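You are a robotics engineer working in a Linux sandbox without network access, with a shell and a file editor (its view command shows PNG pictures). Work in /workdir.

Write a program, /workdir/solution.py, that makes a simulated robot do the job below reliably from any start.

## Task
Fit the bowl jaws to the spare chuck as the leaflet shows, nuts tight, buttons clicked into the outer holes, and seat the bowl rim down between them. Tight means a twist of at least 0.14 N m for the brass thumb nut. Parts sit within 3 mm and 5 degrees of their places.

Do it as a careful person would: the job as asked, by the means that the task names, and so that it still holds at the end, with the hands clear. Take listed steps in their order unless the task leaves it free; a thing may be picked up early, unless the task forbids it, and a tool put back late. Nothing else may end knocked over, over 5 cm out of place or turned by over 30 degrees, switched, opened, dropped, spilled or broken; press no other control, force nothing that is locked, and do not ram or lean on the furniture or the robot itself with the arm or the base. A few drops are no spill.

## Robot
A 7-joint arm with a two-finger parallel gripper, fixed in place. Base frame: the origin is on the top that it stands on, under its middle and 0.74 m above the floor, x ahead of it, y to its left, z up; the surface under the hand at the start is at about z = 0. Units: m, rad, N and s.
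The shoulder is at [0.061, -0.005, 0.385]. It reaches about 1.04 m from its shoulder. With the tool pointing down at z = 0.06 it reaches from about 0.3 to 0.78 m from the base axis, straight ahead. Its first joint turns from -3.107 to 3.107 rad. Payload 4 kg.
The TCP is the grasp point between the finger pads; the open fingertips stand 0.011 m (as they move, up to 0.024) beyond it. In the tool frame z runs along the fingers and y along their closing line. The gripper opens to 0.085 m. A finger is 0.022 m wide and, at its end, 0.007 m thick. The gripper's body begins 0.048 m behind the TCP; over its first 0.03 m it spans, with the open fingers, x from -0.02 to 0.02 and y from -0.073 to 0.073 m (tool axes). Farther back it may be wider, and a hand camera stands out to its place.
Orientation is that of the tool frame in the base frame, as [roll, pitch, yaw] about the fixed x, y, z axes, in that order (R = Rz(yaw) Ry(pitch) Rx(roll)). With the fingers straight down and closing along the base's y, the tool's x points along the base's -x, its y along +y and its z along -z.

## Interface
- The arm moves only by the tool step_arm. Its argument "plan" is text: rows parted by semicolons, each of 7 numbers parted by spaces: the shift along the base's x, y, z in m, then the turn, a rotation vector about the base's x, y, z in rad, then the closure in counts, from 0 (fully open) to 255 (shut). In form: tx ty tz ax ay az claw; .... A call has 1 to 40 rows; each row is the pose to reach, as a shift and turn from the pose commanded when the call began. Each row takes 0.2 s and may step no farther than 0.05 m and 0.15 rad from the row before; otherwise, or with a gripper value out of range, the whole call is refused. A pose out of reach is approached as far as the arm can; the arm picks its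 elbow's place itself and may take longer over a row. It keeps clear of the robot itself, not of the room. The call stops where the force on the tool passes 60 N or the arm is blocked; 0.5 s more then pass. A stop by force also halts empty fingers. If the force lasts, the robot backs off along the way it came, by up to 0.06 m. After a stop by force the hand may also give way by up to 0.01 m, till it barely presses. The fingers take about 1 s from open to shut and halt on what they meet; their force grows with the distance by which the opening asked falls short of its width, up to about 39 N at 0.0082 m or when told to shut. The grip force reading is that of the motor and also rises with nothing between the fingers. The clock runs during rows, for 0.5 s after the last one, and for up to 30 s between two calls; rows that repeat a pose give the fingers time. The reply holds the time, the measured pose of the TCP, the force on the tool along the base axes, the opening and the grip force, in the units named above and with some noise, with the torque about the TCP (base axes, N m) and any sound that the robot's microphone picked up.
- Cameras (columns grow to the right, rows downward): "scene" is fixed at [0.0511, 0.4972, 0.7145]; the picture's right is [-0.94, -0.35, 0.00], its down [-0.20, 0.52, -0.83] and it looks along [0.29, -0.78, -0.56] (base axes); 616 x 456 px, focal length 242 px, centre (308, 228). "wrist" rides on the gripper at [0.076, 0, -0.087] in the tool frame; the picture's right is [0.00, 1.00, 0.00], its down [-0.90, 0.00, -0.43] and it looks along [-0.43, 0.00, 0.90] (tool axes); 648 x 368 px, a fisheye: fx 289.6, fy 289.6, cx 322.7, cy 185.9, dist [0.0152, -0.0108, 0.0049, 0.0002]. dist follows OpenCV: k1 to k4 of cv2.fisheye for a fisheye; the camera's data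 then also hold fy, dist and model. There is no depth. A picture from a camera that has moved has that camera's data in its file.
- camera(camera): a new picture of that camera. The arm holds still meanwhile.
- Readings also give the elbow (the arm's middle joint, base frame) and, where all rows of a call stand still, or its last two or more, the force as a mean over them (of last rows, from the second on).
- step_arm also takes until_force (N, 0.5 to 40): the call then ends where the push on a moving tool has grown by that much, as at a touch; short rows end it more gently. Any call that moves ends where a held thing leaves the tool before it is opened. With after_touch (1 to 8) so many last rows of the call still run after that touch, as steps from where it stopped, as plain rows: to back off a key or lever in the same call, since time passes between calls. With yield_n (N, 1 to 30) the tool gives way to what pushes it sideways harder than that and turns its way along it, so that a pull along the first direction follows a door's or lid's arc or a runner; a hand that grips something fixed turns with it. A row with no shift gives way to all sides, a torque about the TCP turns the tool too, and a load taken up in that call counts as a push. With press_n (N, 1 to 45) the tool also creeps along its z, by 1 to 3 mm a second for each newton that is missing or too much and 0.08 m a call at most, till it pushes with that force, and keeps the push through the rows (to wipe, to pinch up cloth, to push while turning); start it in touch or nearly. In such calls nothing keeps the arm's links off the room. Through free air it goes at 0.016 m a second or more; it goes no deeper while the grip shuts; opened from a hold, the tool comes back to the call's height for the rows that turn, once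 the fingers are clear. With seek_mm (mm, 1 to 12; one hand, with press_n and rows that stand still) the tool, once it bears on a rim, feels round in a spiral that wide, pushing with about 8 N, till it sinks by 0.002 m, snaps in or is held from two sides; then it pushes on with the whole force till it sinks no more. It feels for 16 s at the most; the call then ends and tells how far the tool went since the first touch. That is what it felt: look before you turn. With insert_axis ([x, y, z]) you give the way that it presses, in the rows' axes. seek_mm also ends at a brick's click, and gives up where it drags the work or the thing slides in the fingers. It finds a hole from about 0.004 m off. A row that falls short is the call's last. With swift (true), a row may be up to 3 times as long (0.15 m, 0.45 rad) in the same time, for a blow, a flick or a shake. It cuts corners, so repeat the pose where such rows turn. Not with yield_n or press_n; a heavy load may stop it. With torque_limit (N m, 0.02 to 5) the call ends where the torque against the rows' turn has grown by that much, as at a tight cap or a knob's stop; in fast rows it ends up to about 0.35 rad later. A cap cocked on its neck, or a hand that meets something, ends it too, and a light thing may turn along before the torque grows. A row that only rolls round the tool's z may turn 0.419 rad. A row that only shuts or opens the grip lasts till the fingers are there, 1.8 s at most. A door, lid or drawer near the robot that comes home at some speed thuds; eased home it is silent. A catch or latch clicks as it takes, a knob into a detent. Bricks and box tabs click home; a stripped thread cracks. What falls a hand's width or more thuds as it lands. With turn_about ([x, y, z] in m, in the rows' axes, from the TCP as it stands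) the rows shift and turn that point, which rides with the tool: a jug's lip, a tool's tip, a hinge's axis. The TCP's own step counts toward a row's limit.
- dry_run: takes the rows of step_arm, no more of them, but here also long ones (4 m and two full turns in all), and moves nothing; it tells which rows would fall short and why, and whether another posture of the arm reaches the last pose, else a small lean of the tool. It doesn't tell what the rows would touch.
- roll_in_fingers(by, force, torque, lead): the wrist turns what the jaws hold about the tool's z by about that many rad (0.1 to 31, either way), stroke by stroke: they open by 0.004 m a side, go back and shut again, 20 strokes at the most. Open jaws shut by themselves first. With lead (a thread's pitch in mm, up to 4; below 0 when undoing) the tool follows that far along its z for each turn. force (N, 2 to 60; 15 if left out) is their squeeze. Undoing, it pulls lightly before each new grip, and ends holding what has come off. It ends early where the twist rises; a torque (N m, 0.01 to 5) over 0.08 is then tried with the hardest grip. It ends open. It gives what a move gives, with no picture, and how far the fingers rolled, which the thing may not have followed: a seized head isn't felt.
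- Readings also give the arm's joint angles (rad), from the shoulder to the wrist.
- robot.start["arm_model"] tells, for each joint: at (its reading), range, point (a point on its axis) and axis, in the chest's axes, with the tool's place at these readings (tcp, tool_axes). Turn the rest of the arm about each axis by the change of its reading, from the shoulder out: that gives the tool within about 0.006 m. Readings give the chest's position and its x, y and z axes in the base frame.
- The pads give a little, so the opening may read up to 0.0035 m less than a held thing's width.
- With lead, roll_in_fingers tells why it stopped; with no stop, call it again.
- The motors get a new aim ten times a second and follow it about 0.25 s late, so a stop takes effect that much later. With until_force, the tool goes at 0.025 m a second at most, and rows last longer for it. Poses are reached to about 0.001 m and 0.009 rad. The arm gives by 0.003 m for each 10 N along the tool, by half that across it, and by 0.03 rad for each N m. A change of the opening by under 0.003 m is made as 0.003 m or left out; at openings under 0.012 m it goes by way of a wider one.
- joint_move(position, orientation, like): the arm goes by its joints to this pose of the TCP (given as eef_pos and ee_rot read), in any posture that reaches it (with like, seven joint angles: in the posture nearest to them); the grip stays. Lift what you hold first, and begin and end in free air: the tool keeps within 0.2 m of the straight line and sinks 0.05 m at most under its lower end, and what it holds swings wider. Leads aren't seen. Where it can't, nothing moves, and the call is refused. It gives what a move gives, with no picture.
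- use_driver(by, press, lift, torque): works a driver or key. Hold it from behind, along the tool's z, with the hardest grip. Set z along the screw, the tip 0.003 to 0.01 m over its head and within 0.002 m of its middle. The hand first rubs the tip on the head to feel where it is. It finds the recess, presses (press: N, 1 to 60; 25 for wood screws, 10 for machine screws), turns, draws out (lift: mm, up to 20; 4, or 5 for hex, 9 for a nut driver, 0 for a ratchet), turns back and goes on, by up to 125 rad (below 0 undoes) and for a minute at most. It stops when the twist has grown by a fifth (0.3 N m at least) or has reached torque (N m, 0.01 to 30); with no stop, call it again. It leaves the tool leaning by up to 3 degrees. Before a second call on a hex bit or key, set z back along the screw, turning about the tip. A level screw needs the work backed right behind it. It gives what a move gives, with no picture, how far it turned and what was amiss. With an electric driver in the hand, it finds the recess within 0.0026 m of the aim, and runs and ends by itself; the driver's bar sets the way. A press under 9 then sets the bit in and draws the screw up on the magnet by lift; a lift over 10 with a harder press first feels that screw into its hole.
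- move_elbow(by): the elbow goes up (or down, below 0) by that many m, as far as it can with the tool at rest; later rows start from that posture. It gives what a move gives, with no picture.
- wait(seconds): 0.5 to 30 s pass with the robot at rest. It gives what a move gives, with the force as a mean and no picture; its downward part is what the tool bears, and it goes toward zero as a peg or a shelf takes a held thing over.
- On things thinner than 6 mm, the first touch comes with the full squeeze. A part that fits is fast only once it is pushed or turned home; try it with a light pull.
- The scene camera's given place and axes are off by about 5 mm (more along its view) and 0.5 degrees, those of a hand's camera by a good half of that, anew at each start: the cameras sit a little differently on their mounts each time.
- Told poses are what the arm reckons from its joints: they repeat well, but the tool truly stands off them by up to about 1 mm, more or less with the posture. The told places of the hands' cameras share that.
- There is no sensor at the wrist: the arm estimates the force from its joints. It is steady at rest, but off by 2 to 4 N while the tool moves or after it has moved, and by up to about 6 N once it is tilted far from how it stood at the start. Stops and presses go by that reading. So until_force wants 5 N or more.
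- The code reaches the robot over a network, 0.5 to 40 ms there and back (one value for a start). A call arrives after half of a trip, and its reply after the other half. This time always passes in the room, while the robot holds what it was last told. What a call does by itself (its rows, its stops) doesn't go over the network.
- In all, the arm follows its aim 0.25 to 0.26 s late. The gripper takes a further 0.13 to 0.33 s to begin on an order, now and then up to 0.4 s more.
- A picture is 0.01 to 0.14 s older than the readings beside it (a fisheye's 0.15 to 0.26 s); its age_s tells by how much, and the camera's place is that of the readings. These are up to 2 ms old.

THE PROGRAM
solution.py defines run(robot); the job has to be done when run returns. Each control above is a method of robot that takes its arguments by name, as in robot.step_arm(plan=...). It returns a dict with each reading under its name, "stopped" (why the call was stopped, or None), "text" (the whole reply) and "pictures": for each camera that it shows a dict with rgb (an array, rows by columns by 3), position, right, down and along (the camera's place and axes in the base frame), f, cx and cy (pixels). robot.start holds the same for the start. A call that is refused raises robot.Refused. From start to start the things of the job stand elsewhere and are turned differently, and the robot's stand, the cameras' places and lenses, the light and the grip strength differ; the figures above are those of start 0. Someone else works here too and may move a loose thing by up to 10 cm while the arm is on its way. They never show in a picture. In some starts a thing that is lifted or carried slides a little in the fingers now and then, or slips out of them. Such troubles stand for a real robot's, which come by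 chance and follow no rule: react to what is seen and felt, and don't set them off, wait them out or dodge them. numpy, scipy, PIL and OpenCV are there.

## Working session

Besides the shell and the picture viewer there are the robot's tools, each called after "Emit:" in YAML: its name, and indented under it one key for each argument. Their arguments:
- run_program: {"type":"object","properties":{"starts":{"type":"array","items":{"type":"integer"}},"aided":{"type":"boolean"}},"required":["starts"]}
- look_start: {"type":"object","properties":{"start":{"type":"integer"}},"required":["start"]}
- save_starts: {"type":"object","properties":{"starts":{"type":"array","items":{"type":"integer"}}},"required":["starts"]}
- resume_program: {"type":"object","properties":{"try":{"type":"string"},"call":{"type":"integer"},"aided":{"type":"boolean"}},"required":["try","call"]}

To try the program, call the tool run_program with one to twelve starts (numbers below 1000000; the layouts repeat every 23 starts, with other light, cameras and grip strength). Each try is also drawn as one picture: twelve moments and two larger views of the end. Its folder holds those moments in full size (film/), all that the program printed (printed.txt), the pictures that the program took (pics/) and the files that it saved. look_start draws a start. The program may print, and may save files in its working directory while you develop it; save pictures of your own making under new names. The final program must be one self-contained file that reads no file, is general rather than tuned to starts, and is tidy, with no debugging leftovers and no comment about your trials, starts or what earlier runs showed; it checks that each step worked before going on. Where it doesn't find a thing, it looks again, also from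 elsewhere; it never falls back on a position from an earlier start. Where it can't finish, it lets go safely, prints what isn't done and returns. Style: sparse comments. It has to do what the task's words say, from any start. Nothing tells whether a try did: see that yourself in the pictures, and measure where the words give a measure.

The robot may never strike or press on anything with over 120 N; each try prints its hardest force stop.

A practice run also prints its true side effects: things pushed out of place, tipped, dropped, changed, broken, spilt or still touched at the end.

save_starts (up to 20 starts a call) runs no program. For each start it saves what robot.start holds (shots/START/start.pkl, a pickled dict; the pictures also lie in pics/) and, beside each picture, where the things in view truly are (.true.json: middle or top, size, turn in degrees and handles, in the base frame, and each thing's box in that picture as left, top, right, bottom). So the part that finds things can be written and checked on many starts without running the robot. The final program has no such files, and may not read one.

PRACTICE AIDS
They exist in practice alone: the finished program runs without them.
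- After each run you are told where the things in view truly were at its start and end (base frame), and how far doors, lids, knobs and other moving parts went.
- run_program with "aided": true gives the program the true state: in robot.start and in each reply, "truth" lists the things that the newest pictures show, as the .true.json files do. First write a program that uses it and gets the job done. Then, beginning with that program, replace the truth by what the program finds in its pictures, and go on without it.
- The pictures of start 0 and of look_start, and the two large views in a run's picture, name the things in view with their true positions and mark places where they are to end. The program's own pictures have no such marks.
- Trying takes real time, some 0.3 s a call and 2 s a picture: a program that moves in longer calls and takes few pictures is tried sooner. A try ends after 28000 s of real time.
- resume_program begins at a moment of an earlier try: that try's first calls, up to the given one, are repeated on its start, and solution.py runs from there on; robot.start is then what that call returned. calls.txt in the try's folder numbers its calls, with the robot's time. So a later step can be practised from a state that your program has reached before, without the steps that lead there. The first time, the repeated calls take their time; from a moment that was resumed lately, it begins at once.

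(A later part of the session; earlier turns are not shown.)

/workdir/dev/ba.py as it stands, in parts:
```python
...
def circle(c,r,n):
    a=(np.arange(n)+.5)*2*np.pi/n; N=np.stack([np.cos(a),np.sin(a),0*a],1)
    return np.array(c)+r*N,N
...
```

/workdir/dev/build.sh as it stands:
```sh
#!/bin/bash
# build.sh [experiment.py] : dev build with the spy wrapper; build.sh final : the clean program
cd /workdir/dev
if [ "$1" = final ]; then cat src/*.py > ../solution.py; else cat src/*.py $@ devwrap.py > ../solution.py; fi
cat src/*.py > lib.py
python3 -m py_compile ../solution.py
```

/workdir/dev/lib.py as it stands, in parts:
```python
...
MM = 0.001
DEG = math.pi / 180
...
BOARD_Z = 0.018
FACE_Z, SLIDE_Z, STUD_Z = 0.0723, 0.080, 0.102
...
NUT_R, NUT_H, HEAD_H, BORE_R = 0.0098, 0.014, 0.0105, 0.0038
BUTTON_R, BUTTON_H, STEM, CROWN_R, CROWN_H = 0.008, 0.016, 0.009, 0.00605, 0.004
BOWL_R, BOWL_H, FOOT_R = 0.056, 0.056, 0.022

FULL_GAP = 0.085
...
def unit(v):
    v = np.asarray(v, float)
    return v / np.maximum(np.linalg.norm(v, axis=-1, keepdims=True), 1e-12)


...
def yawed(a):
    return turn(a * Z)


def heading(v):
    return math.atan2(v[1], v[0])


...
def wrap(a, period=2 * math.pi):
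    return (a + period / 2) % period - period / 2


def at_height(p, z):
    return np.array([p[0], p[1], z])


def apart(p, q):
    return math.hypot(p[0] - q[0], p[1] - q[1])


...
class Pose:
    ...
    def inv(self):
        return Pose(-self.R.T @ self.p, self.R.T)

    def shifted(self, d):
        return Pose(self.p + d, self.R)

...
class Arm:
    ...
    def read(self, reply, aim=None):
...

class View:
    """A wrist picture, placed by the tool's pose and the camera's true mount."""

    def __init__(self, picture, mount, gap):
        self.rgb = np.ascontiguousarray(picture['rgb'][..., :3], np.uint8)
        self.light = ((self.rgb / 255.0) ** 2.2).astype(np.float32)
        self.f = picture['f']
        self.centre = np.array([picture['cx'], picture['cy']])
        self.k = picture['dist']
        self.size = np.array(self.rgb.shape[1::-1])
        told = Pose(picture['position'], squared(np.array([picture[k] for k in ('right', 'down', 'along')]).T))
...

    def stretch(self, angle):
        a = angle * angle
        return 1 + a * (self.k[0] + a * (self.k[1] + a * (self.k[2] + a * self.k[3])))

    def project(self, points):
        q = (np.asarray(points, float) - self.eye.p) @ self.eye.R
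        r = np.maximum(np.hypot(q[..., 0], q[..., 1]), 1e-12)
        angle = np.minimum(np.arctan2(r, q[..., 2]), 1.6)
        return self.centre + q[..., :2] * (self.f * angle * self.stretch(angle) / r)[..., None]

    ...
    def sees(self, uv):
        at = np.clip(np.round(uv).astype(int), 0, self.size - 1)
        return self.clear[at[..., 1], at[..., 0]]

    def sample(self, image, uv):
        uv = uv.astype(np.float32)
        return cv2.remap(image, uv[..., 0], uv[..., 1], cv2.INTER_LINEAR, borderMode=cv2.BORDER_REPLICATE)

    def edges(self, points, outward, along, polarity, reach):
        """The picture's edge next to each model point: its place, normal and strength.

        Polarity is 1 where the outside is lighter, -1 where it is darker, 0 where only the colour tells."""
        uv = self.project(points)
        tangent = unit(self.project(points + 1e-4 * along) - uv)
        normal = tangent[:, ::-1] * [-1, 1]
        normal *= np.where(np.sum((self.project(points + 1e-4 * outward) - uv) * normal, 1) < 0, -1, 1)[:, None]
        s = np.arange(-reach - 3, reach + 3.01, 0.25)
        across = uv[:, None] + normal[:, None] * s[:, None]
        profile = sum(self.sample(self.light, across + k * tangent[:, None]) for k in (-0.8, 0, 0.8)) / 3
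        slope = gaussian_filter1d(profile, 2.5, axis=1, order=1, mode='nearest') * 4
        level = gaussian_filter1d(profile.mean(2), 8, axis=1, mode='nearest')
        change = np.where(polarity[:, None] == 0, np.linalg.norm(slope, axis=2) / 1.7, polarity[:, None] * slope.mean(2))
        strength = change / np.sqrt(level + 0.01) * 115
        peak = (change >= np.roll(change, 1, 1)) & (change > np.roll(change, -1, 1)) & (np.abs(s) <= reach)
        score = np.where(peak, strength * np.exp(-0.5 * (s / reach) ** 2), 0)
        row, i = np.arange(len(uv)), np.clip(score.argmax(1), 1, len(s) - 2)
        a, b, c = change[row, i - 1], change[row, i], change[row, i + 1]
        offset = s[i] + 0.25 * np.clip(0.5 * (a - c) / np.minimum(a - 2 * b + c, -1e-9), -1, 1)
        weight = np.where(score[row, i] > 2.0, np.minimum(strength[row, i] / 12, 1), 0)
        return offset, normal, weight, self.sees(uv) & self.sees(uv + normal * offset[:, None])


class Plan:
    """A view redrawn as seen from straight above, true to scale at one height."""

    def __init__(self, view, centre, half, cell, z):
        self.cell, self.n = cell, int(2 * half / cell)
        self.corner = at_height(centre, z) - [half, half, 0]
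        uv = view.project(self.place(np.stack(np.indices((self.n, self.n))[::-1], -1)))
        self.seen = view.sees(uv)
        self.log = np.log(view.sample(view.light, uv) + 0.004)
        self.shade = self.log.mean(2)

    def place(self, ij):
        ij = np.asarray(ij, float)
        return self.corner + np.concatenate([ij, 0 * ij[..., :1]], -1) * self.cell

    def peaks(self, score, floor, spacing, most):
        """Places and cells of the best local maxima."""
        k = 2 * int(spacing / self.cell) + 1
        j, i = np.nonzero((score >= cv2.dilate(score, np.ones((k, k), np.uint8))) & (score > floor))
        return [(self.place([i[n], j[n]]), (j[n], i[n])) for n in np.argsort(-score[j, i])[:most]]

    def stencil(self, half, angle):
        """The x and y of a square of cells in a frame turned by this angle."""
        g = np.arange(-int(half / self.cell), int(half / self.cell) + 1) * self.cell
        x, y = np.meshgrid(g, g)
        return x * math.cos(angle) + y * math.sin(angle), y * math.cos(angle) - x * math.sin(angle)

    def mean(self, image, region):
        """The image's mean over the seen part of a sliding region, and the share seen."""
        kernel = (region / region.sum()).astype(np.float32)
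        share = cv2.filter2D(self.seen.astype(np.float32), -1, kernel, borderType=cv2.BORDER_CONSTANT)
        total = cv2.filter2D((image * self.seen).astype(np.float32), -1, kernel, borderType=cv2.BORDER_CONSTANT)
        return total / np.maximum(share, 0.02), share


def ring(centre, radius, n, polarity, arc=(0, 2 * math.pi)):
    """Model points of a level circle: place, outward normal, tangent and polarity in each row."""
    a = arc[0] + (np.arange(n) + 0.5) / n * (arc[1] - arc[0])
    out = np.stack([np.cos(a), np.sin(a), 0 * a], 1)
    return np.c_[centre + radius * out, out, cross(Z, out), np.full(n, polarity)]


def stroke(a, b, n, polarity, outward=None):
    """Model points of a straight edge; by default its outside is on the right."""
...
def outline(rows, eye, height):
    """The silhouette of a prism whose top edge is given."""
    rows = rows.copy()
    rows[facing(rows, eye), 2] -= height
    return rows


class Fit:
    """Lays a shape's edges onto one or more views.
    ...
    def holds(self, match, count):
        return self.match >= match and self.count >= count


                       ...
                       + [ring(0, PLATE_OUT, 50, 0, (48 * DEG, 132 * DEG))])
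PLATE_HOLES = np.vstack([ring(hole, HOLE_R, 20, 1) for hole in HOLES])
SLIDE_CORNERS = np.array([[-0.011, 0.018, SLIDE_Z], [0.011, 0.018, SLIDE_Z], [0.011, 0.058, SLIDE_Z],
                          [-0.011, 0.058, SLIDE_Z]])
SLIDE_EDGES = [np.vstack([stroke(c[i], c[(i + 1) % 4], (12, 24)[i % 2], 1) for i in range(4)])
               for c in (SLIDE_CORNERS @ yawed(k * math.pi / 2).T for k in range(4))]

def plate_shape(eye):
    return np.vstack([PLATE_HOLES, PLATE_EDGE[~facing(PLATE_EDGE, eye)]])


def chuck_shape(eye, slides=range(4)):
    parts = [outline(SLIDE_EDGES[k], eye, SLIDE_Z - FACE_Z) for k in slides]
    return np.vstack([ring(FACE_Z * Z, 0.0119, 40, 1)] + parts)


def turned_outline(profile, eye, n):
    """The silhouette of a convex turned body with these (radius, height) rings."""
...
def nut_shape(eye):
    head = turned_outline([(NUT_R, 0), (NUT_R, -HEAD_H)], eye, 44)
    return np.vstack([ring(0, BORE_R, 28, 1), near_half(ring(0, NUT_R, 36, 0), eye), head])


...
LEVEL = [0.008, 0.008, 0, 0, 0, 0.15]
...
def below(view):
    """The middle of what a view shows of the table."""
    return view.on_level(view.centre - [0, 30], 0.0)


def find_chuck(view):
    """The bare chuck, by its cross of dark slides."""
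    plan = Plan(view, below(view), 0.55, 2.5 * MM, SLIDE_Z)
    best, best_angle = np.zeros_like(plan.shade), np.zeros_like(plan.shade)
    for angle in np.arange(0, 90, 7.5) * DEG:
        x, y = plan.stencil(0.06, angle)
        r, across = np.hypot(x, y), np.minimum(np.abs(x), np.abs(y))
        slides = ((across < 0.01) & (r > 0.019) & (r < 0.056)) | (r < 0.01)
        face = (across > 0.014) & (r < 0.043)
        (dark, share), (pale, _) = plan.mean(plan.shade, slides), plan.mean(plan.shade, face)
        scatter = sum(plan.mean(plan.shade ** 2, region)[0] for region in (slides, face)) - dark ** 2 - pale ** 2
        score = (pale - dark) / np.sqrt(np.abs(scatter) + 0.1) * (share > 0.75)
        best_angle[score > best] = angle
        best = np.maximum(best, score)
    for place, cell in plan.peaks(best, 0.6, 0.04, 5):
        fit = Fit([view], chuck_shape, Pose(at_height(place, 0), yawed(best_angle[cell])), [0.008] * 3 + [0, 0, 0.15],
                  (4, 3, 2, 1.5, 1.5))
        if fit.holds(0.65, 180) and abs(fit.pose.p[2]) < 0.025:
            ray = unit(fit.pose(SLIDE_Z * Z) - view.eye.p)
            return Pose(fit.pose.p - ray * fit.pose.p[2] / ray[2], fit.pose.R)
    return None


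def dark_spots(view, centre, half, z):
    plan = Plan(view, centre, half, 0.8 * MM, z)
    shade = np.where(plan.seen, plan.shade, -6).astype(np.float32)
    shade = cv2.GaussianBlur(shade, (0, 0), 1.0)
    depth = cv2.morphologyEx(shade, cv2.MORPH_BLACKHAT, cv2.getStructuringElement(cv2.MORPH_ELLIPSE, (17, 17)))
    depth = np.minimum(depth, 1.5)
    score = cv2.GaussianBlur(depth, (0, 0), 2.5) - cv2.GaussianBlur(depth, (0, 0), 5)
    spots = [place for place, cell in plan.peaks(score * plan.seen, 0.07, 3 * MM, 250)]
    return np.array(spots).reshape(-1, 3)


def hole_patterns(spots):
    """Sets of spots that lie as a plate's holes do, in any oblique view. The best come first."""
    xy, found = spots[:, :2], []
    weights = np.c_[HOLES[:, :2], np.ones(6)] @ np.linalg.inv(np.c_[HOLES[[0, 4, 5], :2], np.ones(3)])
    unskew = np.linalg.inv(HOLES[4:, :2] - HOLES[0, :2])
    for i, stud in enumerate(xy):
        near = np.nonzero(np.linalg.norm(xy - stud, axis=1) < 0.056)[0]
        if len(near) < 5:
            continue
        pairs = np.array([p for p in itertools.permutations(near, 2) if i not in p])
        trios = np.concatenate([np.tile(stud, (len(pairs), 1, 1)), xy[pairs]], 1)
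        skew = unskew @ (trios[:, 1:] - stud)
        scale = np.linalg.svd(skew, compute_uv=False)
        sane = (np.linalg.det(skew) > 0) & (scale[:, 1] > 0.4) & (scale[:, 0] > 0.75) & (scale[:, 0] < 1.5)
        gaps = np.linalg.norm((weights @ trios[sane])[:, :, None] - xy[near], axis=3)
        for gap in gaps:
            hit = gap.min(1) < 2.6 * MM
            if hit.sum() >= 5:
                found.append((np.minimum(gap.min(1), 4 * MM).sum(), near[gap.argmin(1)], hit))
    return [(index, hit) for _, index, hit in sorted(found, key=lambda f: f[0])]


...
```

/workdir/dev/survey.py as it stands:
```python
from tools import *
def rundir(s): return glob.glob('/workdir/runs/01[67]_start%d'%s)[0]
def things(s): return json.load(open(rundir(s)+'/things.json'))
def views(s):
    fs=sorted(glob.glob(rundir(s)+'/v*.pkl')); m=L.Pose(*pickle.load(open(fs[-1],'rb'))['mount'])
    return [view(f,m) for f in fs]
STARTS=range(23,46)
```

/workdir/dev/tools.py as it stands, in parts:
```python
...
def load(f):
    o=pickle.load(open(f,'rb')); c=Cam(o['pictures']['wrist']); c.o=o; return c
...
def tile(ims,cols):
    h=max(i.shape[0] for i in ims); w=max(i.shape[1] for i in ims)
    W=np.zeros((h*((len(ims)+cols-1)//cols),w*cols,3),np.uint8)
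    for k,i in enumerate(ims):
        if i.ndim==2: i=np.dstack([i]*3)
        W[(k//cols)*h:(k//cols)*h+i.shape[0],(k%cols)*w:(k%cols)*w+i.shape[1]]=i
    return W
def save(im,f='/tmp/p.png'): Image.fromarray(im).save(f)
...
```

```bash
cd /workdir/dev; python3 - <<'E'
import re
s=open('src/c_view.py').read()
a=s.index('class Plan:'); b=s.index('def ring(')
s=s[:a]+'''class Plan:
    """Views redrawn as seen from straight above, true to scale at one height."""

    def __init__(self, views, centre, half, cell, z):
        self.cell, n = cell, int(2 * half / cell)
        self.corner = at_height(centre, z) - [half, half, 0]
        self.places = self.corner + np.dstack([*np.indices((n, n))[::-1], np.zeros((n, n))]) * cell
        total, count = np.zeros((n, n, 3), np.float32), np.zeros((n, n), np.float32)
        for view in views:
            uv = view.project(self.places)
            seen = view.sees(uv)
            total += np.log(view.sample(view.light, uv) + 0.004) * seen[..., None]
            count += seen
        self.seen = count > 0
        log = total / np.maximum(count, 1)[..., None]
        self.shade, self.red, self.yellow = log.mean(2), log[..., 0] - log[..., 1], log[..., 1] - log[..., 2]

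    def peaks(self, score, floor, spacing, most):
        """The cells of the best local maxima."""
        k = 2 * int(spacing / self.cell) + 1
        j, i = np.nonzero((score >= cv2.dilate(score, np.ones((k, k), np.uint8))) & (score > floor))
        return [(j[n], i[n]) for n in np.argsort(-score[j, i])[:most]]

    def mean(self, image, region):
        """The image's mean over the seen part of a sliding region, and the share seen."""
        kernel = (region / region.sum()).astype(np.float32)
        share = cv2.filter2D(self.seen.astype(np.float32), -1, kernel, borderType=cv2.BORDER_CONSTANT)
        total = cv2.filter2D((image * self.seen).astype(np.float32), -1, kernel, borderType=cv2.BORDER_CONSTANT)
        return total / np.maximum(share, 0.02), share

    def search(self, image, regions, half, angles, grain, floor, most, share=0.75):
        """Poses at which the image is higher in the first of two regions than in the second."""
        g = np.arange(-int(half / self.cell), int(half / self.cell) + 1) * self.cell
        x, y = np.meshgrid(g, g)
        best, best_angle = np.zeros_like(self.shade), np.zeros_like(self.shade)
        for a in angles:
            pair = regions(x * math.cos(a) + y * math.sin(a), y * math.cos(a) - x * math.sin(a))
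            (high, seen), (low, seen_too) = (self.mean(image, region) for region in pair)
            scatter = sum(self.mean(image ** 2, region)[0] for region in pair) - high ** 2 - low ** 2
            score = (high - low) / np.sqrt(np.abs(scatter) + grain ** 2) * (seen > share) * (seen_too > share / 2)
            best_angle[score > best] = a
            best = np.maximum(best, score)
        return [Pose(self.places[c], yawed(best_angle[c])) for c in self.peaks(best, floor, 0.6 * half, most)]


'''+s[b:]
s=s.replace('''    def stretch(self, angle):''','''    def blank(self, corners):
        """Leaves out what lies within the outline of these corners."""
        corners = np.vstack([np.linspace(a, b, 8) for a, b in itertools.combinations(corners, 2)])
        corners = corners[unit(corners - self.eye.p) @ self.eye.R[:, 2] > 0.1]
        if len(corners) > 2:
            mask = np.zeros(self.clear.shape, np.uint8)
            cv2.fillConvexPoly(mask, cv2.convexHull(self.project(corners).round().astype(np.int32)), 1)
            self.clear &= mask == 0

    def stretch(self, angle):''')
open('src/c_view.py','w').write(s)

s=open('src/a_geom.py').read()
s=s.replace('''BOWL_R, BOWL_H, FOOT_R = 0.056, 0.056, 0.022
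''','''BOWL_R, BOWL_H, FOOT_R, FOOT_H = 0.0558, 0.056, 0.0216, 0.010
JAW_BOARD, BUTTON_BOARD = (0.135, 0.130), (0.105, 0.130)
''')
open('src/a_geom.py','w').write(s)

s=open('src/d_shapes.py').read()
s=s.replace('''

def plate_shape(eye):''','''BOWL_PROFILE = np.array([(BOWL_R, -BOWL_H), (BOWL_R, -0.050), (0.0542, -0.042), (0.0511, -0.033), (0.0449, -0.024),
                         (0.0365, -0.016), (FOOT_R, -FOOT_H)])
# The leaflet's origin is the middle of its lower edge; y points to its back.
SHEET = np.array([[-0.21, 0, 0], [0.21, 0, 0], [0.21, 0.136, 0.265], [-0.21, 0.136, 0.265]])


def polygon(corners, n, polarity):
    return np.vstack([stroke(a, b, n, polarity) for a, b in zip(corners, np.roll(corners, -1, 0))])


def rectangle(half, z):
    return np.array([[-1, -1, 0], [1, -1, 0], [1, 1, 0], [-1, 1, 0]]) * [*half, 0] + z * Z


def board_shape(half):
    edges = polygon(rectangle(half, BOARD_Z), 30, 0)
    return lambda eye: outline(edges, eye, BOARD_Z)


def leaflet_shape(eye):
    return np.vstack([stroke(SHEET[i], SHEET[(i + 1) % 4], 30, -1) for i in (3, 0, 1)])


def plate_shape(eye):''',1)
s+='''

def bowl_shape(eye):
    return np.vstack([ring(0, FOOT_R, 40, 0), turned_outline(BOWL_PROFILE, eye, 90)])
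'''
open('src/d_shapes.py','w').write(s)

s=open('src/e_find.py').read()
a=s.index('def find_chuck'); b=s.index('def hole_patterns')
s=s[:a]+'''def find_chuck(view):
    """The bare chuck, by its cross of dark slides."""
    def regions(x, y):
        r, across = np.hypot(x, y), np.minimum(np.abs(x), np.abs(y))
        return ((across < 0.01) & (r > 0.019) & (r < 0.056)) | (r < 0.01), (across > 0.014) & (r < 0.043)

    plan = Plan([view], below(view), 0.55, 2.5 * MM, SLIDE_Z)
    for guess in plan.search(-plan.shade, regions, 0.06, np.arange(0, 90, 7.5) * DEG, 0.3, 0.6, 5):
        fit = Fit([view], chuck_shape, guess.shifted(-SLIDE_Z * Z), [0.008] * 3 + [0, 0, 0.15], (4, 3, 2, 1.5, 1.5))
        if fit.holds(0.65, 180) and abs(fit.pose.p[2]) < 0.025:
            ray = unit(fit.pose(SLIDE_Z * Z) - view.eye.p)
            return Pose(fit.pose.p - ray * fit.pose.p[2] / ray[2], fit.pose.R)
    return None


def find_board(views, chuck, half):
    """A wooden board of this size, with its x toward or away from the chuck."""
    def regions(x, y):
        out = np.maximum(np.abs(x) - half[0], np.abs(y) - half[1])
        return (out > -0.025) & (out < -0.004), (out > 0.004) & (out < 0.025)

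    plan = Plan(views, chuck.p, 0.6, 5 * MM, BOARD_Z)
    wood = np.clip(plan.yellow - np.median(plan.yellow[plan.seen]), -0.1, 0.35)
    fits = []
    for guess in plan.search(wood, regions, 0.21, np.arange(0, 180, 4) * DEG, 0.1, 0.5, 3, 0.5):
        way = unit(at_height(guess.p - chuck.p, 0))
        R = max((guess.R, guess.R @ yawed(math.pi / 2)), key=lambda R: abs(R[:, 0] @ way))
        fits.append(Fit(views, board_shape(half), Pose(at_height(guess.p, 0), R), LEVEL, (8, 5, 3, 2, 1.5)))
    return max(fits, key=lambda f: f.match, default=None)


def find_leaflet(views, chuck, row):
    """The leaflet, by its white lower edge; `row` is the heading of the line of boards."""
    def regions(x, y):
        within = (np.abs(x) < 0.205) & (y > 0.003) & (y < 0.016)
        return within, (np.abs(x) < 0.24) & (y > -0.016) & (y < 0.016) & ((y < -0.003) | (np.abs(x) > 0.215))

    plan = Plan(views, chuck.p, 0.55, 4 * MM, 0)
    angles = [row + side + d * DEG for side in (0, math.pi) for d in range(-12, 13, 2)]
    guesses = plan.search(plan.shade - 1.5 * plan.yellow, regions, 0.25, angles, 0.3, 0.4, 4, 0.4)
    fits = [Fit(views, leaflet_shape, guess, [0.02, 0.01, 0, 0, 0, 0.1], (14, 10, 6, 3, 2, 1.5))
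            for guess in guesses if guess.inv()(chuck.p)[1] < 0]
    return max(fits, key=lambda f: f.match * f.count, default=None)


def dark_spots(view, centre, half, z):
    plan = Plan([view], centre, half, 0.8 * MM, z)
    shade = np.where(plan.seen, plan.shade, -6).astype(np.float32)
    shade = cv2.GaussianBlur(shade, (0, 0), 1.0)
    depth = cv2.morphologyEx(shade, cv2.MORPH_BLACKHAT, cv2.getStructuringElement(cv2.MORPH_ELLIPSE, (17, 17)))
    depth = np.minimum(depth, 1.5)
    score = cv2.GaussianBlur(depth, (0, 0), 2.5) - cv2.GaussianBlur(depth, (0, 0), 5)
    return np.array([plan.places[c] for c in plan.peaks(score * plan.seen, 0.07, 3 * MM, 250)]).reshape(-1, 3)


'''+s[b:]
open('src/e_find.py','w').write(s)
E
./build.sh ex8.py; cat > q.py <<'E'
from survey import *
from lib import *
import time
D=pickle.load(open('plates.pkl','rb')); out={}
for s in STARTS:
    vs=views(s); k=[i for i,v in enumerate(vs) if abs(v.eye.p[2]-0.38)<0.012 and i>5][0]
    use=vs[k-6:k]
    t=time.time()
    chuck=find_chuck(use[0]) or find_chuck(use[1])
    j=find_board(use,chuck,JAW_BOARD); b=find_board(use,chuck,BUTTON_BOARD)
    l=find_leaflet(use,chuck,heading(j.pose.R[:,0]))
    f=lambda F,T:'%.2f %3d %s'%(F.match,F.count,None if T is None else ((F.pose.p-T['centre'])[:2]*1000).round())
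    print(s,'J',f(j,D['jb',s]),'B',f(b,D['bb',s]),'L',l and ('%.2f %d'%(l.match,l.count),l.pose.inv()(chuck.p).round(3)[:2],round(wrap(heading(l.pose.R[:,0])-heading(j.pose.R[:,0]),math.pi)/DEG)),'%.1fs'%(time.time()-t), apart(j.pose.p,chuck.p).__round__(2), apart(b.pose.p,chuck.p).__round__(2))
    out[s]=[(x.p,x.R) for x in (chuck,j.pose,b.pose,l.pose)]
pickle.dump(out,open('rooms.pkl','wb'))
E
python3 q.py
```

```text
23 J 0.60 294 [-6.  6.] B 0.82 457 [-1. -1.] L ('0.60 210', array([ 0.023, -0.185]), -2) 2.9s 0.26 0.22
24 J 0.59 395 None B 0.86 439 None L ('0.49 193', array([ 0.003, -0.21 ]), -6) 2.8s 0.27 0.25
25 J 0.57 361 None B 0.89 411 None L ('0.51 188', array([-0.023, -0.226]), 5) 2.8s 0.25 0.23
26 J 0.77 387 None B 0.84 444 None L ('0.50 202', array([ 0.043, -0.195]), -6) 2.8s 0.27 0.24
27 J 0.77 301 None B 0.97 443 None L ('0.38 210', array([ 0.001, -0.187]), 2) 3.4s 0.25 0.23
28 J 0.66 305 [349. 377.] B 0.67  88 [ 297. -182.] L ('0.57 235', array([-0.065, -0.163]), 8) 3.8s 0.25 0.46
29 J 0.63 295 None B 0.88 471 None L ('0.46 229', array([ 0.034, -0.179]), -1) 3.9s 0.25 0.23
30 J 0.85 275 None B 0.93 489 [-0. -0.] L ('0.44 201', array([ 0.006, -0.194]), 5) 3.8s 0.28 0.2
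31 J 0.82 269 None B 0.87 469 None L ('0.49 197', array([-0.066, -0.206]), 6) 3.9s 0.26 0.22
32 J 0.81 290 None B 0.85 427 None L ('0.54 215', array([ 0.033, -0.192]), -2) 3.9s 0.26 0.23
33 J 0.73 308 None B 0.95 440 None L ('0.54 196', array([ 0.039, -0.219]), 2) 4.1s 0.26 0.24
34 J 0.78 282 None B 0.94 455 None L ('0.47 190', array([ 0.026, -0.216]), -13) 4.0s 0.28 0.22
35 J 0.57 327 [ 4. -3.] B 0.63 406 [ 1. -0.] L ('0.67 197', array([ 0.076, -0.218]), 2) 3.9s 0.24 0.27
36 J 0.67 382 [-367.  350.] B 0.98 442 [ 0. -0.] L ('0.46 189', array([-0.041, -0.216]), -7) 3.9s 0.26 0.24
37 J 0.53 388 None B 0.87 413 None L ('0.41 213', array([-0.027, -0.188]), 6) 4.3s 0.26 0.24
38 J 0.74 322 None B 0.93 389 None L ('0.46 222', array([ 0.004, -0.163]), 1) 4.4s 0.24 0.26
39 J 0.78 294 None B 0.93 461 None L ('0.49 208', array([ 0.037, -0.183]), -12) 3.8s 0.25 0.25
40 J 0.84 351 None B 0.94 411 None L ('0.44 177', array([ 0.017, -0.237]), -3) 4.1s 0.28 0.25
41 J 0.75 317 None B 0.88 430 None L ('0.53 180', array([-0.007, -0.235]), -6) 4.1s 0.26 0.24
42 J 0.74 425 None B 0.86 471 None L ('0.55 184', array([-0.016, -0.221]), 8) 4.3s 0.25 0.22
43 J 0.68 292 [ 2. -3.] B 0.93 418 None L ('0.51 170', array([ 0.005, -0.245]), -1) 4.3s 0.26 0.24
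44 J 0.71 294 [ 2. -4.] B 0.92 445 None L ('0.43 223', array([-0.013, -0.195]), 0) 4.1s 0.26 0.23
45 J 0.57 295 None B 0.74 435 None L ('0.57 207', array([ 0.017, -0.198]), 6) 4.0s 0.24 0.23
```

```bash
cd /workdir/dev; cat > q.py <<'E'
from survey import *
from lib import *
R=pickle.load(open('rooms.pkl','rb')); ims=[]
for s in (23,28,35,36,45,34):
    vs=views(s); k=[i for i,v in enumerate(vs) if abs(v.eye.p[2]-0.38)<0.012 and i>5][0]
    c,j,b,l=[Pose(*x) for x in R[s]]
    for v in (vs[k-6],vs[k+1]):
        im=v.rgb.copy()
        for sh,P,col in ((board_shape(JAW_BOARD),j,(255,0,0)),(board_shape(BUTTON_BOARD),b,(0,0,255)),(leaflet_shape,l,(255,0,255))):
            for p in v.project(P(sh(P.inv()(v.eye.p))[:,:3])): cv2.circle(im,tuple(map(int,p.round())),1,col,-1)
        ims.append(im)
save(tile(ims,3))
E
python3 q.py
```

```text
(no output)
```

View /tmp/p.png

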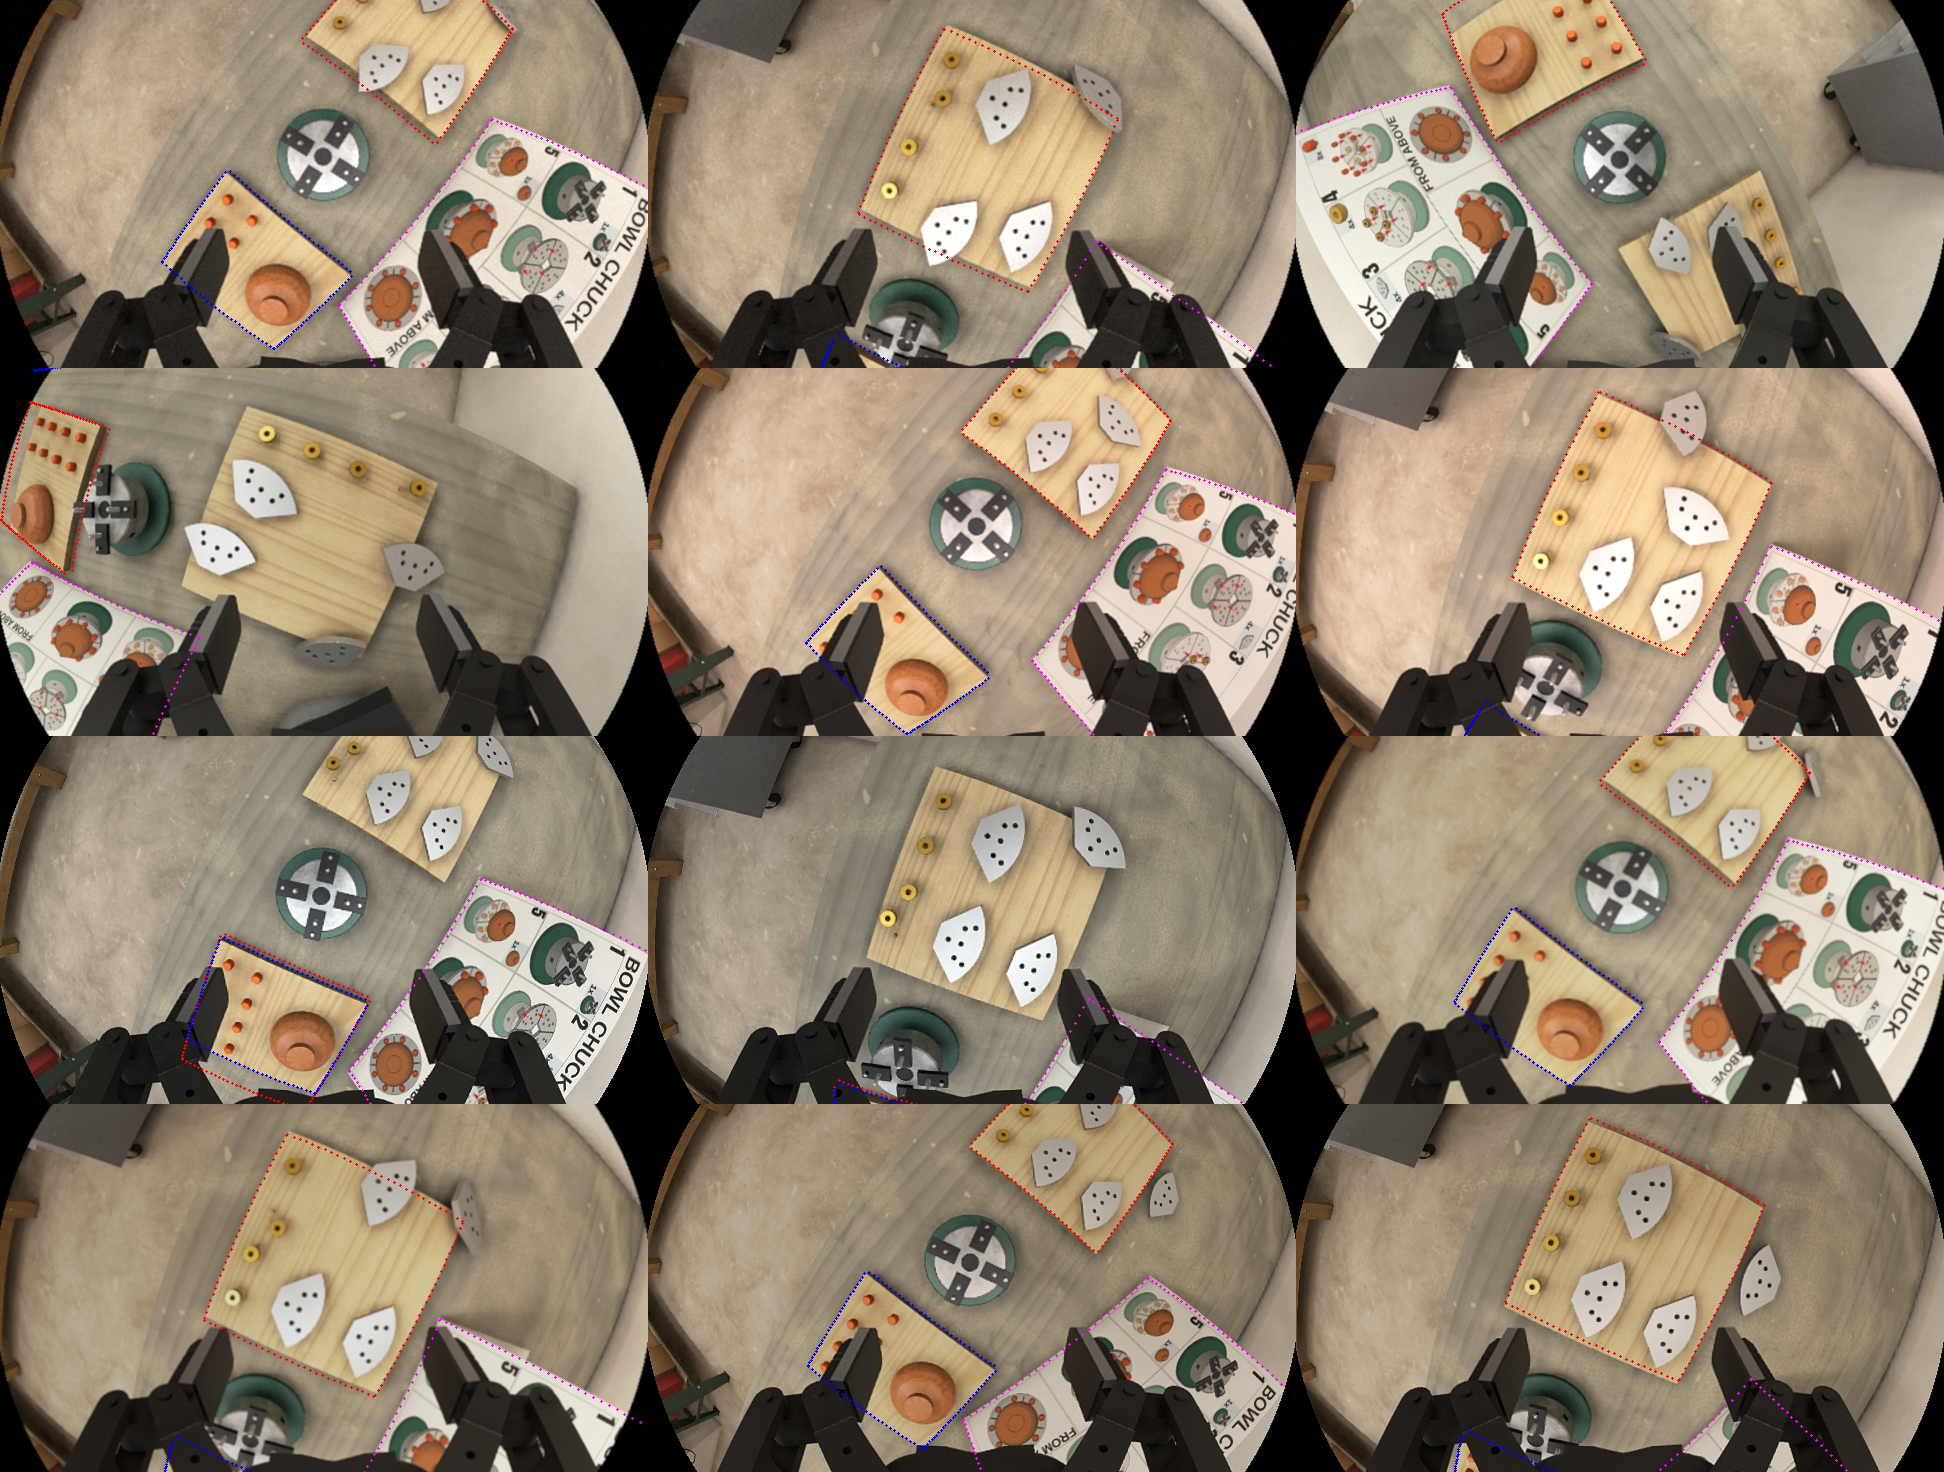

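```bash
cd /workdir/dev; python3 - <<'E'
s=open('src/c_view.py').read()
s=s.replace('''        Polarity is 1 where the outside is lighter, -1 where it is darker, 0 where only the colour tells."""''','''        Polarity tells how the outside differs: LIGHTER, DARKER, GREYER or, if 0, in any way."""''')
s=s.replace('''        strength = change / np.sqrt(level + 0.01) * 115
''','''        if np.any(polarity == GREYER):
            hue = np.log((profile[..., 2] + 0.004) / (profile[..., 1] + 0.004))
            hue = gaussian_filter1d(hue, 3.5, axis=1, order=1, mode='nearest') * 4
            change = np.where(polarity[:, None] == GREYER, hue * np.sqrt(level + 0.01), change)
        strength = change / np.sqrt(level + 0.01) * 115
''')
s=s.replace('''

class View:''','''

LIGHTER, DARKER, GREYER = 1, -1, 2


class View:''',1)
open('src/c_view.py','w').write(s)
s=open('src/d_shapes.py').read()
s=s.replace("polygon(rectangle(half, BOARD_Z), 30, 0)","polygon(rectangle(half, BOARD_Z), 30, GREYER)").replace("30, -1) for i in (3, 0, 1)","30, DARKER) for i in (3, 0, 1)")
s=s.replace("HOLE_R, 20, 1)","HOLE_R, 20, LIGHTER)").replace("(12, 24)[i % 2], 1)","(12, 24)[i % 2], LIGHTER)").replace("0.0119, 40, 1)","0.0119, 40, LIGHTER)").replace("BORE_R, 28, 1)","BORE_R, 28, LIGHTER)")
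open('src/d_shapes.py','w').write(s)
s=open('src/e_find.py').read()
a=s.index('def find_board'); b=s.index('def find_leaflet')
s=s[:a]+'''def wooden_patches(views, centre, reach, half, most):
    def regions(x, y):
        out = np.maximum(np.abs(x) - half[0], np.abs(y) - half[1])
        return (out > -0.025) & (out < -0.004), (out > 0.004) & (out < 0.025)

    plan = Plan(views, centre, reach + 0.21, 5 * MM, BOARD_Z)
    wood = np.clip(plan.yellow - np.median(plan.yellow[plan.seen]), -0.1, 0.35)
    guesses = plan.search(wood, regions, 0.21, np.arange(0, 180, 4) * DEG, 0.1, 0.3, 6, 0.4)
    return [Pose(at_height(guess.p, 0), guess.R) for guess in guesses if apart(guess.p, centre) < reach][:most]


def fit_board(views, near, chuck):
    """The size and pose of the board near this place; its x points away from the chuck."""
    found = []
    for half in (JAW_BOARD, BUTTON_BOARD):
        for guess in wooden_patches(views, near, 0.12, half, 1):
            R = max((guess.R @ yawed(k * math.pi / 2) for k in range(4)), key=lambda R: R[:, 0] @ (guess.p - chuck.p))
            fit = Fit(views, board_shape(half), Pose(guess.p, R), LEVEL, (10, 7, 5, 3, 2, 1.5))
            found.append((fit.match, half, fit.pose))
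    match, half, pose = max(found, key=lambda f: f[0], default=(0, None, None))
    return (half, pose) if match > 0.45 else None


'''+s[b:]
s=s.replace("range(-12, 13, 2)","range(-20, 21, 2)")
open('src/e_find.py','w').write(s)
E
./build.sh ex8.py; cat > q.py <<'E'
from survey import *
from lib import *
import time
D=pickle.load(open('plates.pkl','rb')); out={}
for s in STARTS:
    vs=views(s); k=[i for i,v in enumerate(vs) if abs(v.eye.p[2]-0.38)<0.012 and i>5][0]
    use=vs[k-6:k]
    chuck=find_chuck(use[0]) or find_chuck(use[1])
    txt=''; B={}
    for g in wooden_patches(use,chuck.p,0.38,BUTTON_BOARD,2):
        v=min(vs[k:k+2],key=lambda v:apart(v.eye.p,g.p))
        r=fit_board([v],g.p,chuck)
        if r is None: txt+=' none'; continue
        T=D['jb' if r[0]==JAW_BOARD else 'bb',s]; B[r[0]]=r[1]
        txt+=' %s %.2f %s'%('JB'[r[0]!=JAW_BOARD],Fit([v],board_shape(r[0]),r[1],LEVEL,(1.5,)).match,None if T is None else ((r[1].p-T['centre'])[:2]*1000).round())
    l=find_leaflet(use,chuck,heading(B[JAW_BOARD].R[:,0]))
    print(s,txt,'%.2f %d'%(l.match,l.count),l.pose.inv()(chuck.p).round(3)[:2])
    out[s]=[(x.p,x.R) for x in (chuck,B[JAW_BOARD],B[BUTTON_BOARD],l.pose)]
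pickle.dump(out,open('rooms.pkl','wb'))
E
python3 q.py
```

```text
23  B 0.62 [ 2. -2.] J 0.55 [-1.  2.] 0.60 210 [ 0.023 -0.185]
24  B 0.49 None J 0.47 None 0.49 193 [ 0.003 -0.21 ]
25  B 0.62 None J 0.52 None 0.51 188 [-0.023 -0.226]
26  B 0.78 None J 0.86 None 0.50 202 [ 0.043 -0.195]
27  B 0.58 None J 0.52 None 0.38 210 [ 0.001 -0.187]
28  B 0.68 [ 0. -2.] J 0.62 [-0. -1.] 0.57 235 [-0.065 -0.163]
29  B 0.55 None J 0.53 None 0.46 229 [ 0.034 -0.179]
30  B 0.71 [-0.  2.] J 0.69 None 0.44 201 [ 0.006 -0.194]
31  B 0.70 None J 0.66 None 0.49 197 [-0.066 -0.206]
32  B 0.63 None J 0.68 None 0.54 215 [ 0.033 -0.192]
33  B 0.66 None J 0.68 None 0.54 196 [ 0.039 -0.219]
34  B 0.74 None J 0.82 None 0.47 190 [ 0.026 -0.216]
35  B 0.60 [ 4. -1.] J 0.74 [ 4. -1.] 0.66 197 [ 0.076 -0.218]
36  B 0.77 [3. 0.] J 0.60 [1. 2.] 0.46 189 [-0.041 -0.216]
37  none J 0.60 None 0.41 213 [-0.027 -0.188]Traceback (most recent call last):
  File "/workdir/dev/q.py", line 18, in <module>
    out[s]=[(x.p,x.R) for x in (chuck,B[JAW_BOARD],B[BUTTON_BOARD],l.pose)]
                                                   ~^^^^^^^^^^^^^^
KeyError: (0.105, 0.13)
```

```bash
cd /workdir/dev; python3 - <<'E'
s=open('src/c_view.py').read()
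a=s.index("        if np.any(polarity == GREYER)"); b=s.index("        strength = change / np.sqrt")
s=s[:a]+s[b:]
s=s.replace("LIGHTER, DARKER, GREYER = 1, -1, 2","LIGHTER, DARKER = 1, -1").replace("LIGHTER, DARKER, GREYER or","LIGHTER, DARKER or")
open('src/c_view.py','w').write(s)
s=open('src/d_shapes.py').read()
s=s.replace("30, GREYER)","30, DARKER)").replace("return lambda eye: outline(edges, eye, BOARD_Z)","return lambda eye: edges")
open('src/d_shapes.py','w').write(s)
E
./build.sh ex8.py; python3 q.py
```

```text
23  B 1.00 [-0. -1.] J 0.85 [-1. -0.] 0.60 210 [ 0.023 -0.185]
24  B 1.00 None J 0.97 None 0.49 193 [ 0.003 -0.21 ]
25  B 0.99 None J 0.90 None 0.51 188 [-0.023 -0.226]
26  B 1.00 None J 0.94 None 0.50 202 [ 0.043 -0.195]
27  B 1.00 None J 0.96 None 0.38 210 [ 0.001 -0.187]
28  B 1.00 [1. 1.] J 0.85 [0. 2.] 0.57 235 [-0.065 -0.163]
29  B 1.00 None J 0.95 None 0.46 229 [ 0.034 -0.179]
30  B 1.00 [-0. -0.] J 0.97 None 0.44 201 [ 0.006 -0.194]
31  B 0.99 None J 0.96 None 0.49 197 [-0.066 -0.206]
32  B 1.00 None J 0.94 None 0.54 215 [ 0.033 -0.192]
33  B 1.00 None J 0.92 None 0.54 196 [ 0.039 -0.219]
34  B 1.00 None J 1.00 None 0.47 190 [ 0.026 -0.216]
35  B 0.99 [1. 0.] J 0.95 [ 1. -1.] 0.67 197 [ 0.076 -0.218]
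36  B 1.00 [1. 0.] J 0.88 [ 1. -0.] 0.46 189 [-0.041 -0.216]
37  B 1.00 None J 0.81 None 0.41 213 [-0.027 -0.188]
38  B 1.00 None J 0.96 None 0.47 222 [ 0.004 -0.163]
39  B 1.00 None J 0.95 None 0.49 208 [ 0.037 -0.183]
40  B 1.00 None J 0.87 None 0.44 177 [ 0.017 -0.237]
41  B 1.00 None J 0.91 None 0.53 180 [-0.007 -0.235]
42  B 1.00 None J 0.93 None 0.55 184 [-0.016 -0.221]
43  B 1.00 None J 0.83 [-1. -0.] 0.51 170 [ 0.005 -0.245]
44  B 1.00 None J 0.94 [-1. -1.] 0.43 223 [-0.013 -0.195]
45  B 1.00 None J 0.91 None 0.57 207 [ 0.017 -0.198]
```

```bash
cd /workdir/dev; cat > q.py <<'E'
from survey import *
import lib
from lib import *
R=pickle.load(open('rooms.pkl','rb')); data=[]
for s in list(STARTS)[::3]:
    vs=views(s); data.append((vs,Pose(*R[s][3])))
for w in (0.205,0.2075,0.21):
  for d in (0.10,0.11,0.12,0.13,0.14):
    for z0 in (0.0,0.003):
        lib.SHEET=np.array([[-w,0,z0],[w,0,z0],[w,d,.265],[-w,d,.265]])
        print(w,d,z0,'%.2f'%np.mean([Fit(vs,leaflet_shape,P,[0.02,0.01,0,0,0,0.1],(6,3,1.5)).match for vs,P in data]),end=' | ')
  print()
E
python3 q.py
```

```text
0.205 0.1 0.0 0.43 | 0.205 0.1 0.003 0.53 | 0.205 0.11 0.0 0.45 | 0.205 0.11 0.003 0.54 | 0.205 0.12 0.0 0.48 | 0.205 0.12 0.003 0.57 | 0.205 0.13 0.0 0.50 | 0.205 0.13 0.003 0.62 | 0.205 0.14 0.0 0.48 | 0.205 0.14 0.003 0.68 | 
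0.2075 0.1 0.0 0.43 | 0.2075 0.1 0.003 0.53 | 0.2075 0.11 0.0 0.43 | 0.2075 0.11 0.003 0.54 | 0.2075 0.12 0.0 0.43 | 0.2075 0.12 0.003 0.54 | 0.2075 0.13 0.0 0.46 | 0.2075 0.13 0.003 0.57 | 0.2075 0.14 0.0 0.48 | 0.2075 0.14 0.003 0.60 | 
0.21 0.1 0.0 0.44 | 0.21 0.1 0.003 0.55 | 0.21 0.11 0.0 0.45 | 0.21 0.11 0.003 0.57 | 0.21 0.12 0.0 0.47 | 0.21 0.12 0.003 0.59 | 0.21 0.13 0.0 0.48 | 0.21 0.13 0.003 0.63 | 0.21 0.14 0.0 0.45 | 0.21 0.14 0.003 0.66 | 
```

```bash
cd /workdir/dev; sed -i 's/for w in .*/for w in (0.2085,0.21):/; s/for d in .*/for d in (0.135,0.145,0.152,0.16):/; s/for z0 in .*/for z0 in (0.004,0.006,0.008):/' q.py; python3 q.py
```

```text
0.2085 0.135 0.004 0.63 | 0.2085 0.135 0.006 0.71 | 0.2085 0.135 0.008 0.65 | 0.2085 0.145 0.004 0.68 | 0.2085 0.145 0.006 0.75 | 0.2085 0.145 0.008 0.77 | 0.2085 0.152 0.004 0.66 | 0.2085 0.152 0.006 0.77 | 0.2085 0.152 0.008 0.77 | 0.2085 0.16 0.004 0.62 | 0.2085 0.16 0.006 0.65 | 0.2085 0.16 0.008 0.65 | 
0.21 0.135 0.004 0.70 | 0.21 0.135 0.006 0.72 | 0.21 0.135 0.008 0.58 | 0.21 0.145 0.004 0.76 | 0.21 0.145 0.006 0.87 | 0.21 0.145 0.008 0.70 | 0.21 0.152 0.004 0.67 | 0.21 0.152 0.006 0.87 | 0.21 0.152 0.008 0.81 | 0.21 0.16 0.004 0.57 | 0.21 0.16 0.006 0.70 | 0.21 0.16 0.008 0.73 | 
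```

```bash
cd /workdir/dev; sed -i 's/^SHEET = .*/SHEET = np.array([[-0.21, 0, 0.006], [0.21, 0, 0.006], [0.21, 0.149, 0.265], [-0.21, 0.149, 0.265]])/' src/d_shapes.py; ./build.sh ex8.py; cat > q.py <<'E'
from survey import *
from lib import *
import time
R=pickle.load(open('rooms.pkl','rb'))
def blobs(plan,image,r,floor,most):
    g=np.arange(-int((r+0.012)/plan.cell),int((r+0.012)/plan.cell)+1)*plan.cell
    d=np.hypot(*np.meshgrid(g,g))
    (a,seen),(b,_)=plan.mean(image,d<0.9*r),plan.mean(image,(d>r+0.005)&(d<r+0.012))
    sc=(a-b)*(seen>0.8)
    return [(plan.places[c],sc[c]) for c in plan.peaks(sc,floor,r,most)]
res={}
for s in STARTS:
    vs=views(s); k=[i for i,v in enumerate(vs) if abs(v.eye.p[2]-0.38)<0.012 and i>5][0]
    c,j,b,l=[Pose(*x) for x in R[s]]
    T=things(s)
    for v,B,name,shape,z,r in ((vs[k],b,'rubber',button_shape,0.034,BUTTON_R),(vs[k+1],j,'nut',nut_shape,0.032,NUT_R),(vs[k],b,'turned',bowl_shape,0.074,BOWL_R)):
        v.blank(l(SHEET))
        zz=z-(0.004 if r<0.02 else 0.04)
        plan=Plan([v],B.p,0.28,1.2*MM if r<0.02 else 3*MM,zz)
        im=plan.yellow-plan.red if name=='nut' else plan.red
        for p,sc in blobs(plan,im,r,0.1,14):
            f=Fit([v],shape,Pose(at_height(p,z)),[.005,.005,0,0,0,0],(6,4,2.5,1.5,1.5) if r>0.02 else (3,2,1.5,1.5))
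            d=min([apart(f.pose.p,t['centre']) for t in T if name in t['name']])
            onb=np.all(np.abs(B.inv()(p)[:2])<0.13)
            res.setdefault((name,d<0.005),[]).append((round(f.match,2),round(float(sc),2),s,round(d*1000,1),f.count,onb))
for k,x in res.items():
    x.sort(); print(k,len(x),x[:8] if k[1] else x[::-1][:50 if k[0]=='rubber' else 10:2])
    if k[1]: print('  min score',min(y[1] for y in x),'max err',max(y[3] for y in x))
E
python3 q.py | sed 's/np.True_/T/g; s/np.False_/F/g'
```

```text
('rubber', True) 163 [(0.74, 1.04, 24, 0.8, 73, T), (0.74, 1.27, 43, 0.6, 73, T), (0.77, 1.02, 24, 0.7, 74, T), (0.79, 1.08, 41, 0.8, 72, T), (0.79, 1.1, 42, 1.0, 71, T), (0.79, 1.23, 43, 0.4, 73, T), (0.82, 1.17, 39, 1.4, 74, T), (0.82, 1.24, 32, 1.3, 74, T)]
  min score 0.86 max err 2.3
('rubber', False) 159 [(1.0, 1.3, 39, 49.0, 75, T), (1.0, 1.29, 42, 50.0, 75, T), (1.0, 1.29, 27, 49.2, 74, T), (1.0, 1.21, 27, 49.9, 74, T), (1.0, 1.18, 33, 49.2, 74, T), (1.0, 1.17, 29, 51.5, 74, T), (1.0, 1.16, 39, 49.3, 73, T), (1.0, 1.14, 31, 50.8, 74, T), (1.0, 1.03, 45, 48.6, 74, T), (1.0, 0.97, 45, 48.8, 73, T), (0.93, 1.2, 32, 49.7, 74, T), (0.55, 0.33, 26, 180.5, 75, F), (0.51, 0.36, 40, 149.9, 75, T), (0.49, 0.34, 36, 78.6, 75, F), (0.47, 0.34, 27, 99.1, 75, T), (0.46, 0.39, 26, 100.5, 74, T), (0.45, 0.36, 33, 156.3, 75, T), (0.45, 0.34, 24, 97.8, 74, T), (0.44, 0.35, 27, 156.9, 75, T), (0.43, 0.35, 37, 101.1, 75, T), (0.43, 0.34, 30, 158.1, 75, T), (0.43, 0.32, 23, 88.1, 75, T), (0.42, 0.38, 31, 87.8, 74, T), (0.42, 0.37, 30, 80.2, 74, T), (0.41, 0.4, 39, 72.4, 74, T)]
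('nut', True) 92 [(0.56, 0.85, 42, 1.4, 89, T), (0.58, 0.84, 32, 0.9, 88, T), (0.61, 0.86, 35, 1.4, 89, T), (0.62, 0.85, 37, 0.5, 89, T), (0.64, 0.84, 30, 1.3, 88, T), (0.64, 0.87, 44, 1.2, 89, T), (0.64, 0.91, 23, 1.9, 89, T), (0.64, 0.95, 31, 0.1, 89, T)]
  min score 0.2 max err 2.1
('nut', False) 229 [(0.44, 0.21, 39, 137.3, 89, F), (0.43, 0.14, 35, 176.0, 89, T), (0.42, 0.18, 40, 178.2, 90, T), (0.41, 0.45, 26, 125.0, 90, F), (0.41, 0.12, 36, 214.2, 79, T)]
('turned', True) 23 [(0.92, 0.68, 37, 1.4, 130, T), (0.95, 0.68, 24, 0.8, 130, T), (0.95, 0.68, 27, 0.7, 130, T), (0.95, 0.68, 30, 1.0, 130, T), (0.95, 0.68, 34, 0.2, 130, T), (0.97, 0.65, 36, 0.9, 120, T), (0.97, 0.69, 43, 0.3, 130, T), (0.98, 0.67, 28, 1.0, 130, T)]
  min score 0.64 max err 2.3
('turned', False) 127 [(0.43, 0.34, 34, 244.7, 130, F), (0.42, 0.32, 30, 226.9, 130, F), (0.38, 0.42, 40, 287.3, 130, F), (0.38, 0.32, 45, 260.4, 130, F), (0.38, 0.16, 39, 151.0, 130, T)]
```

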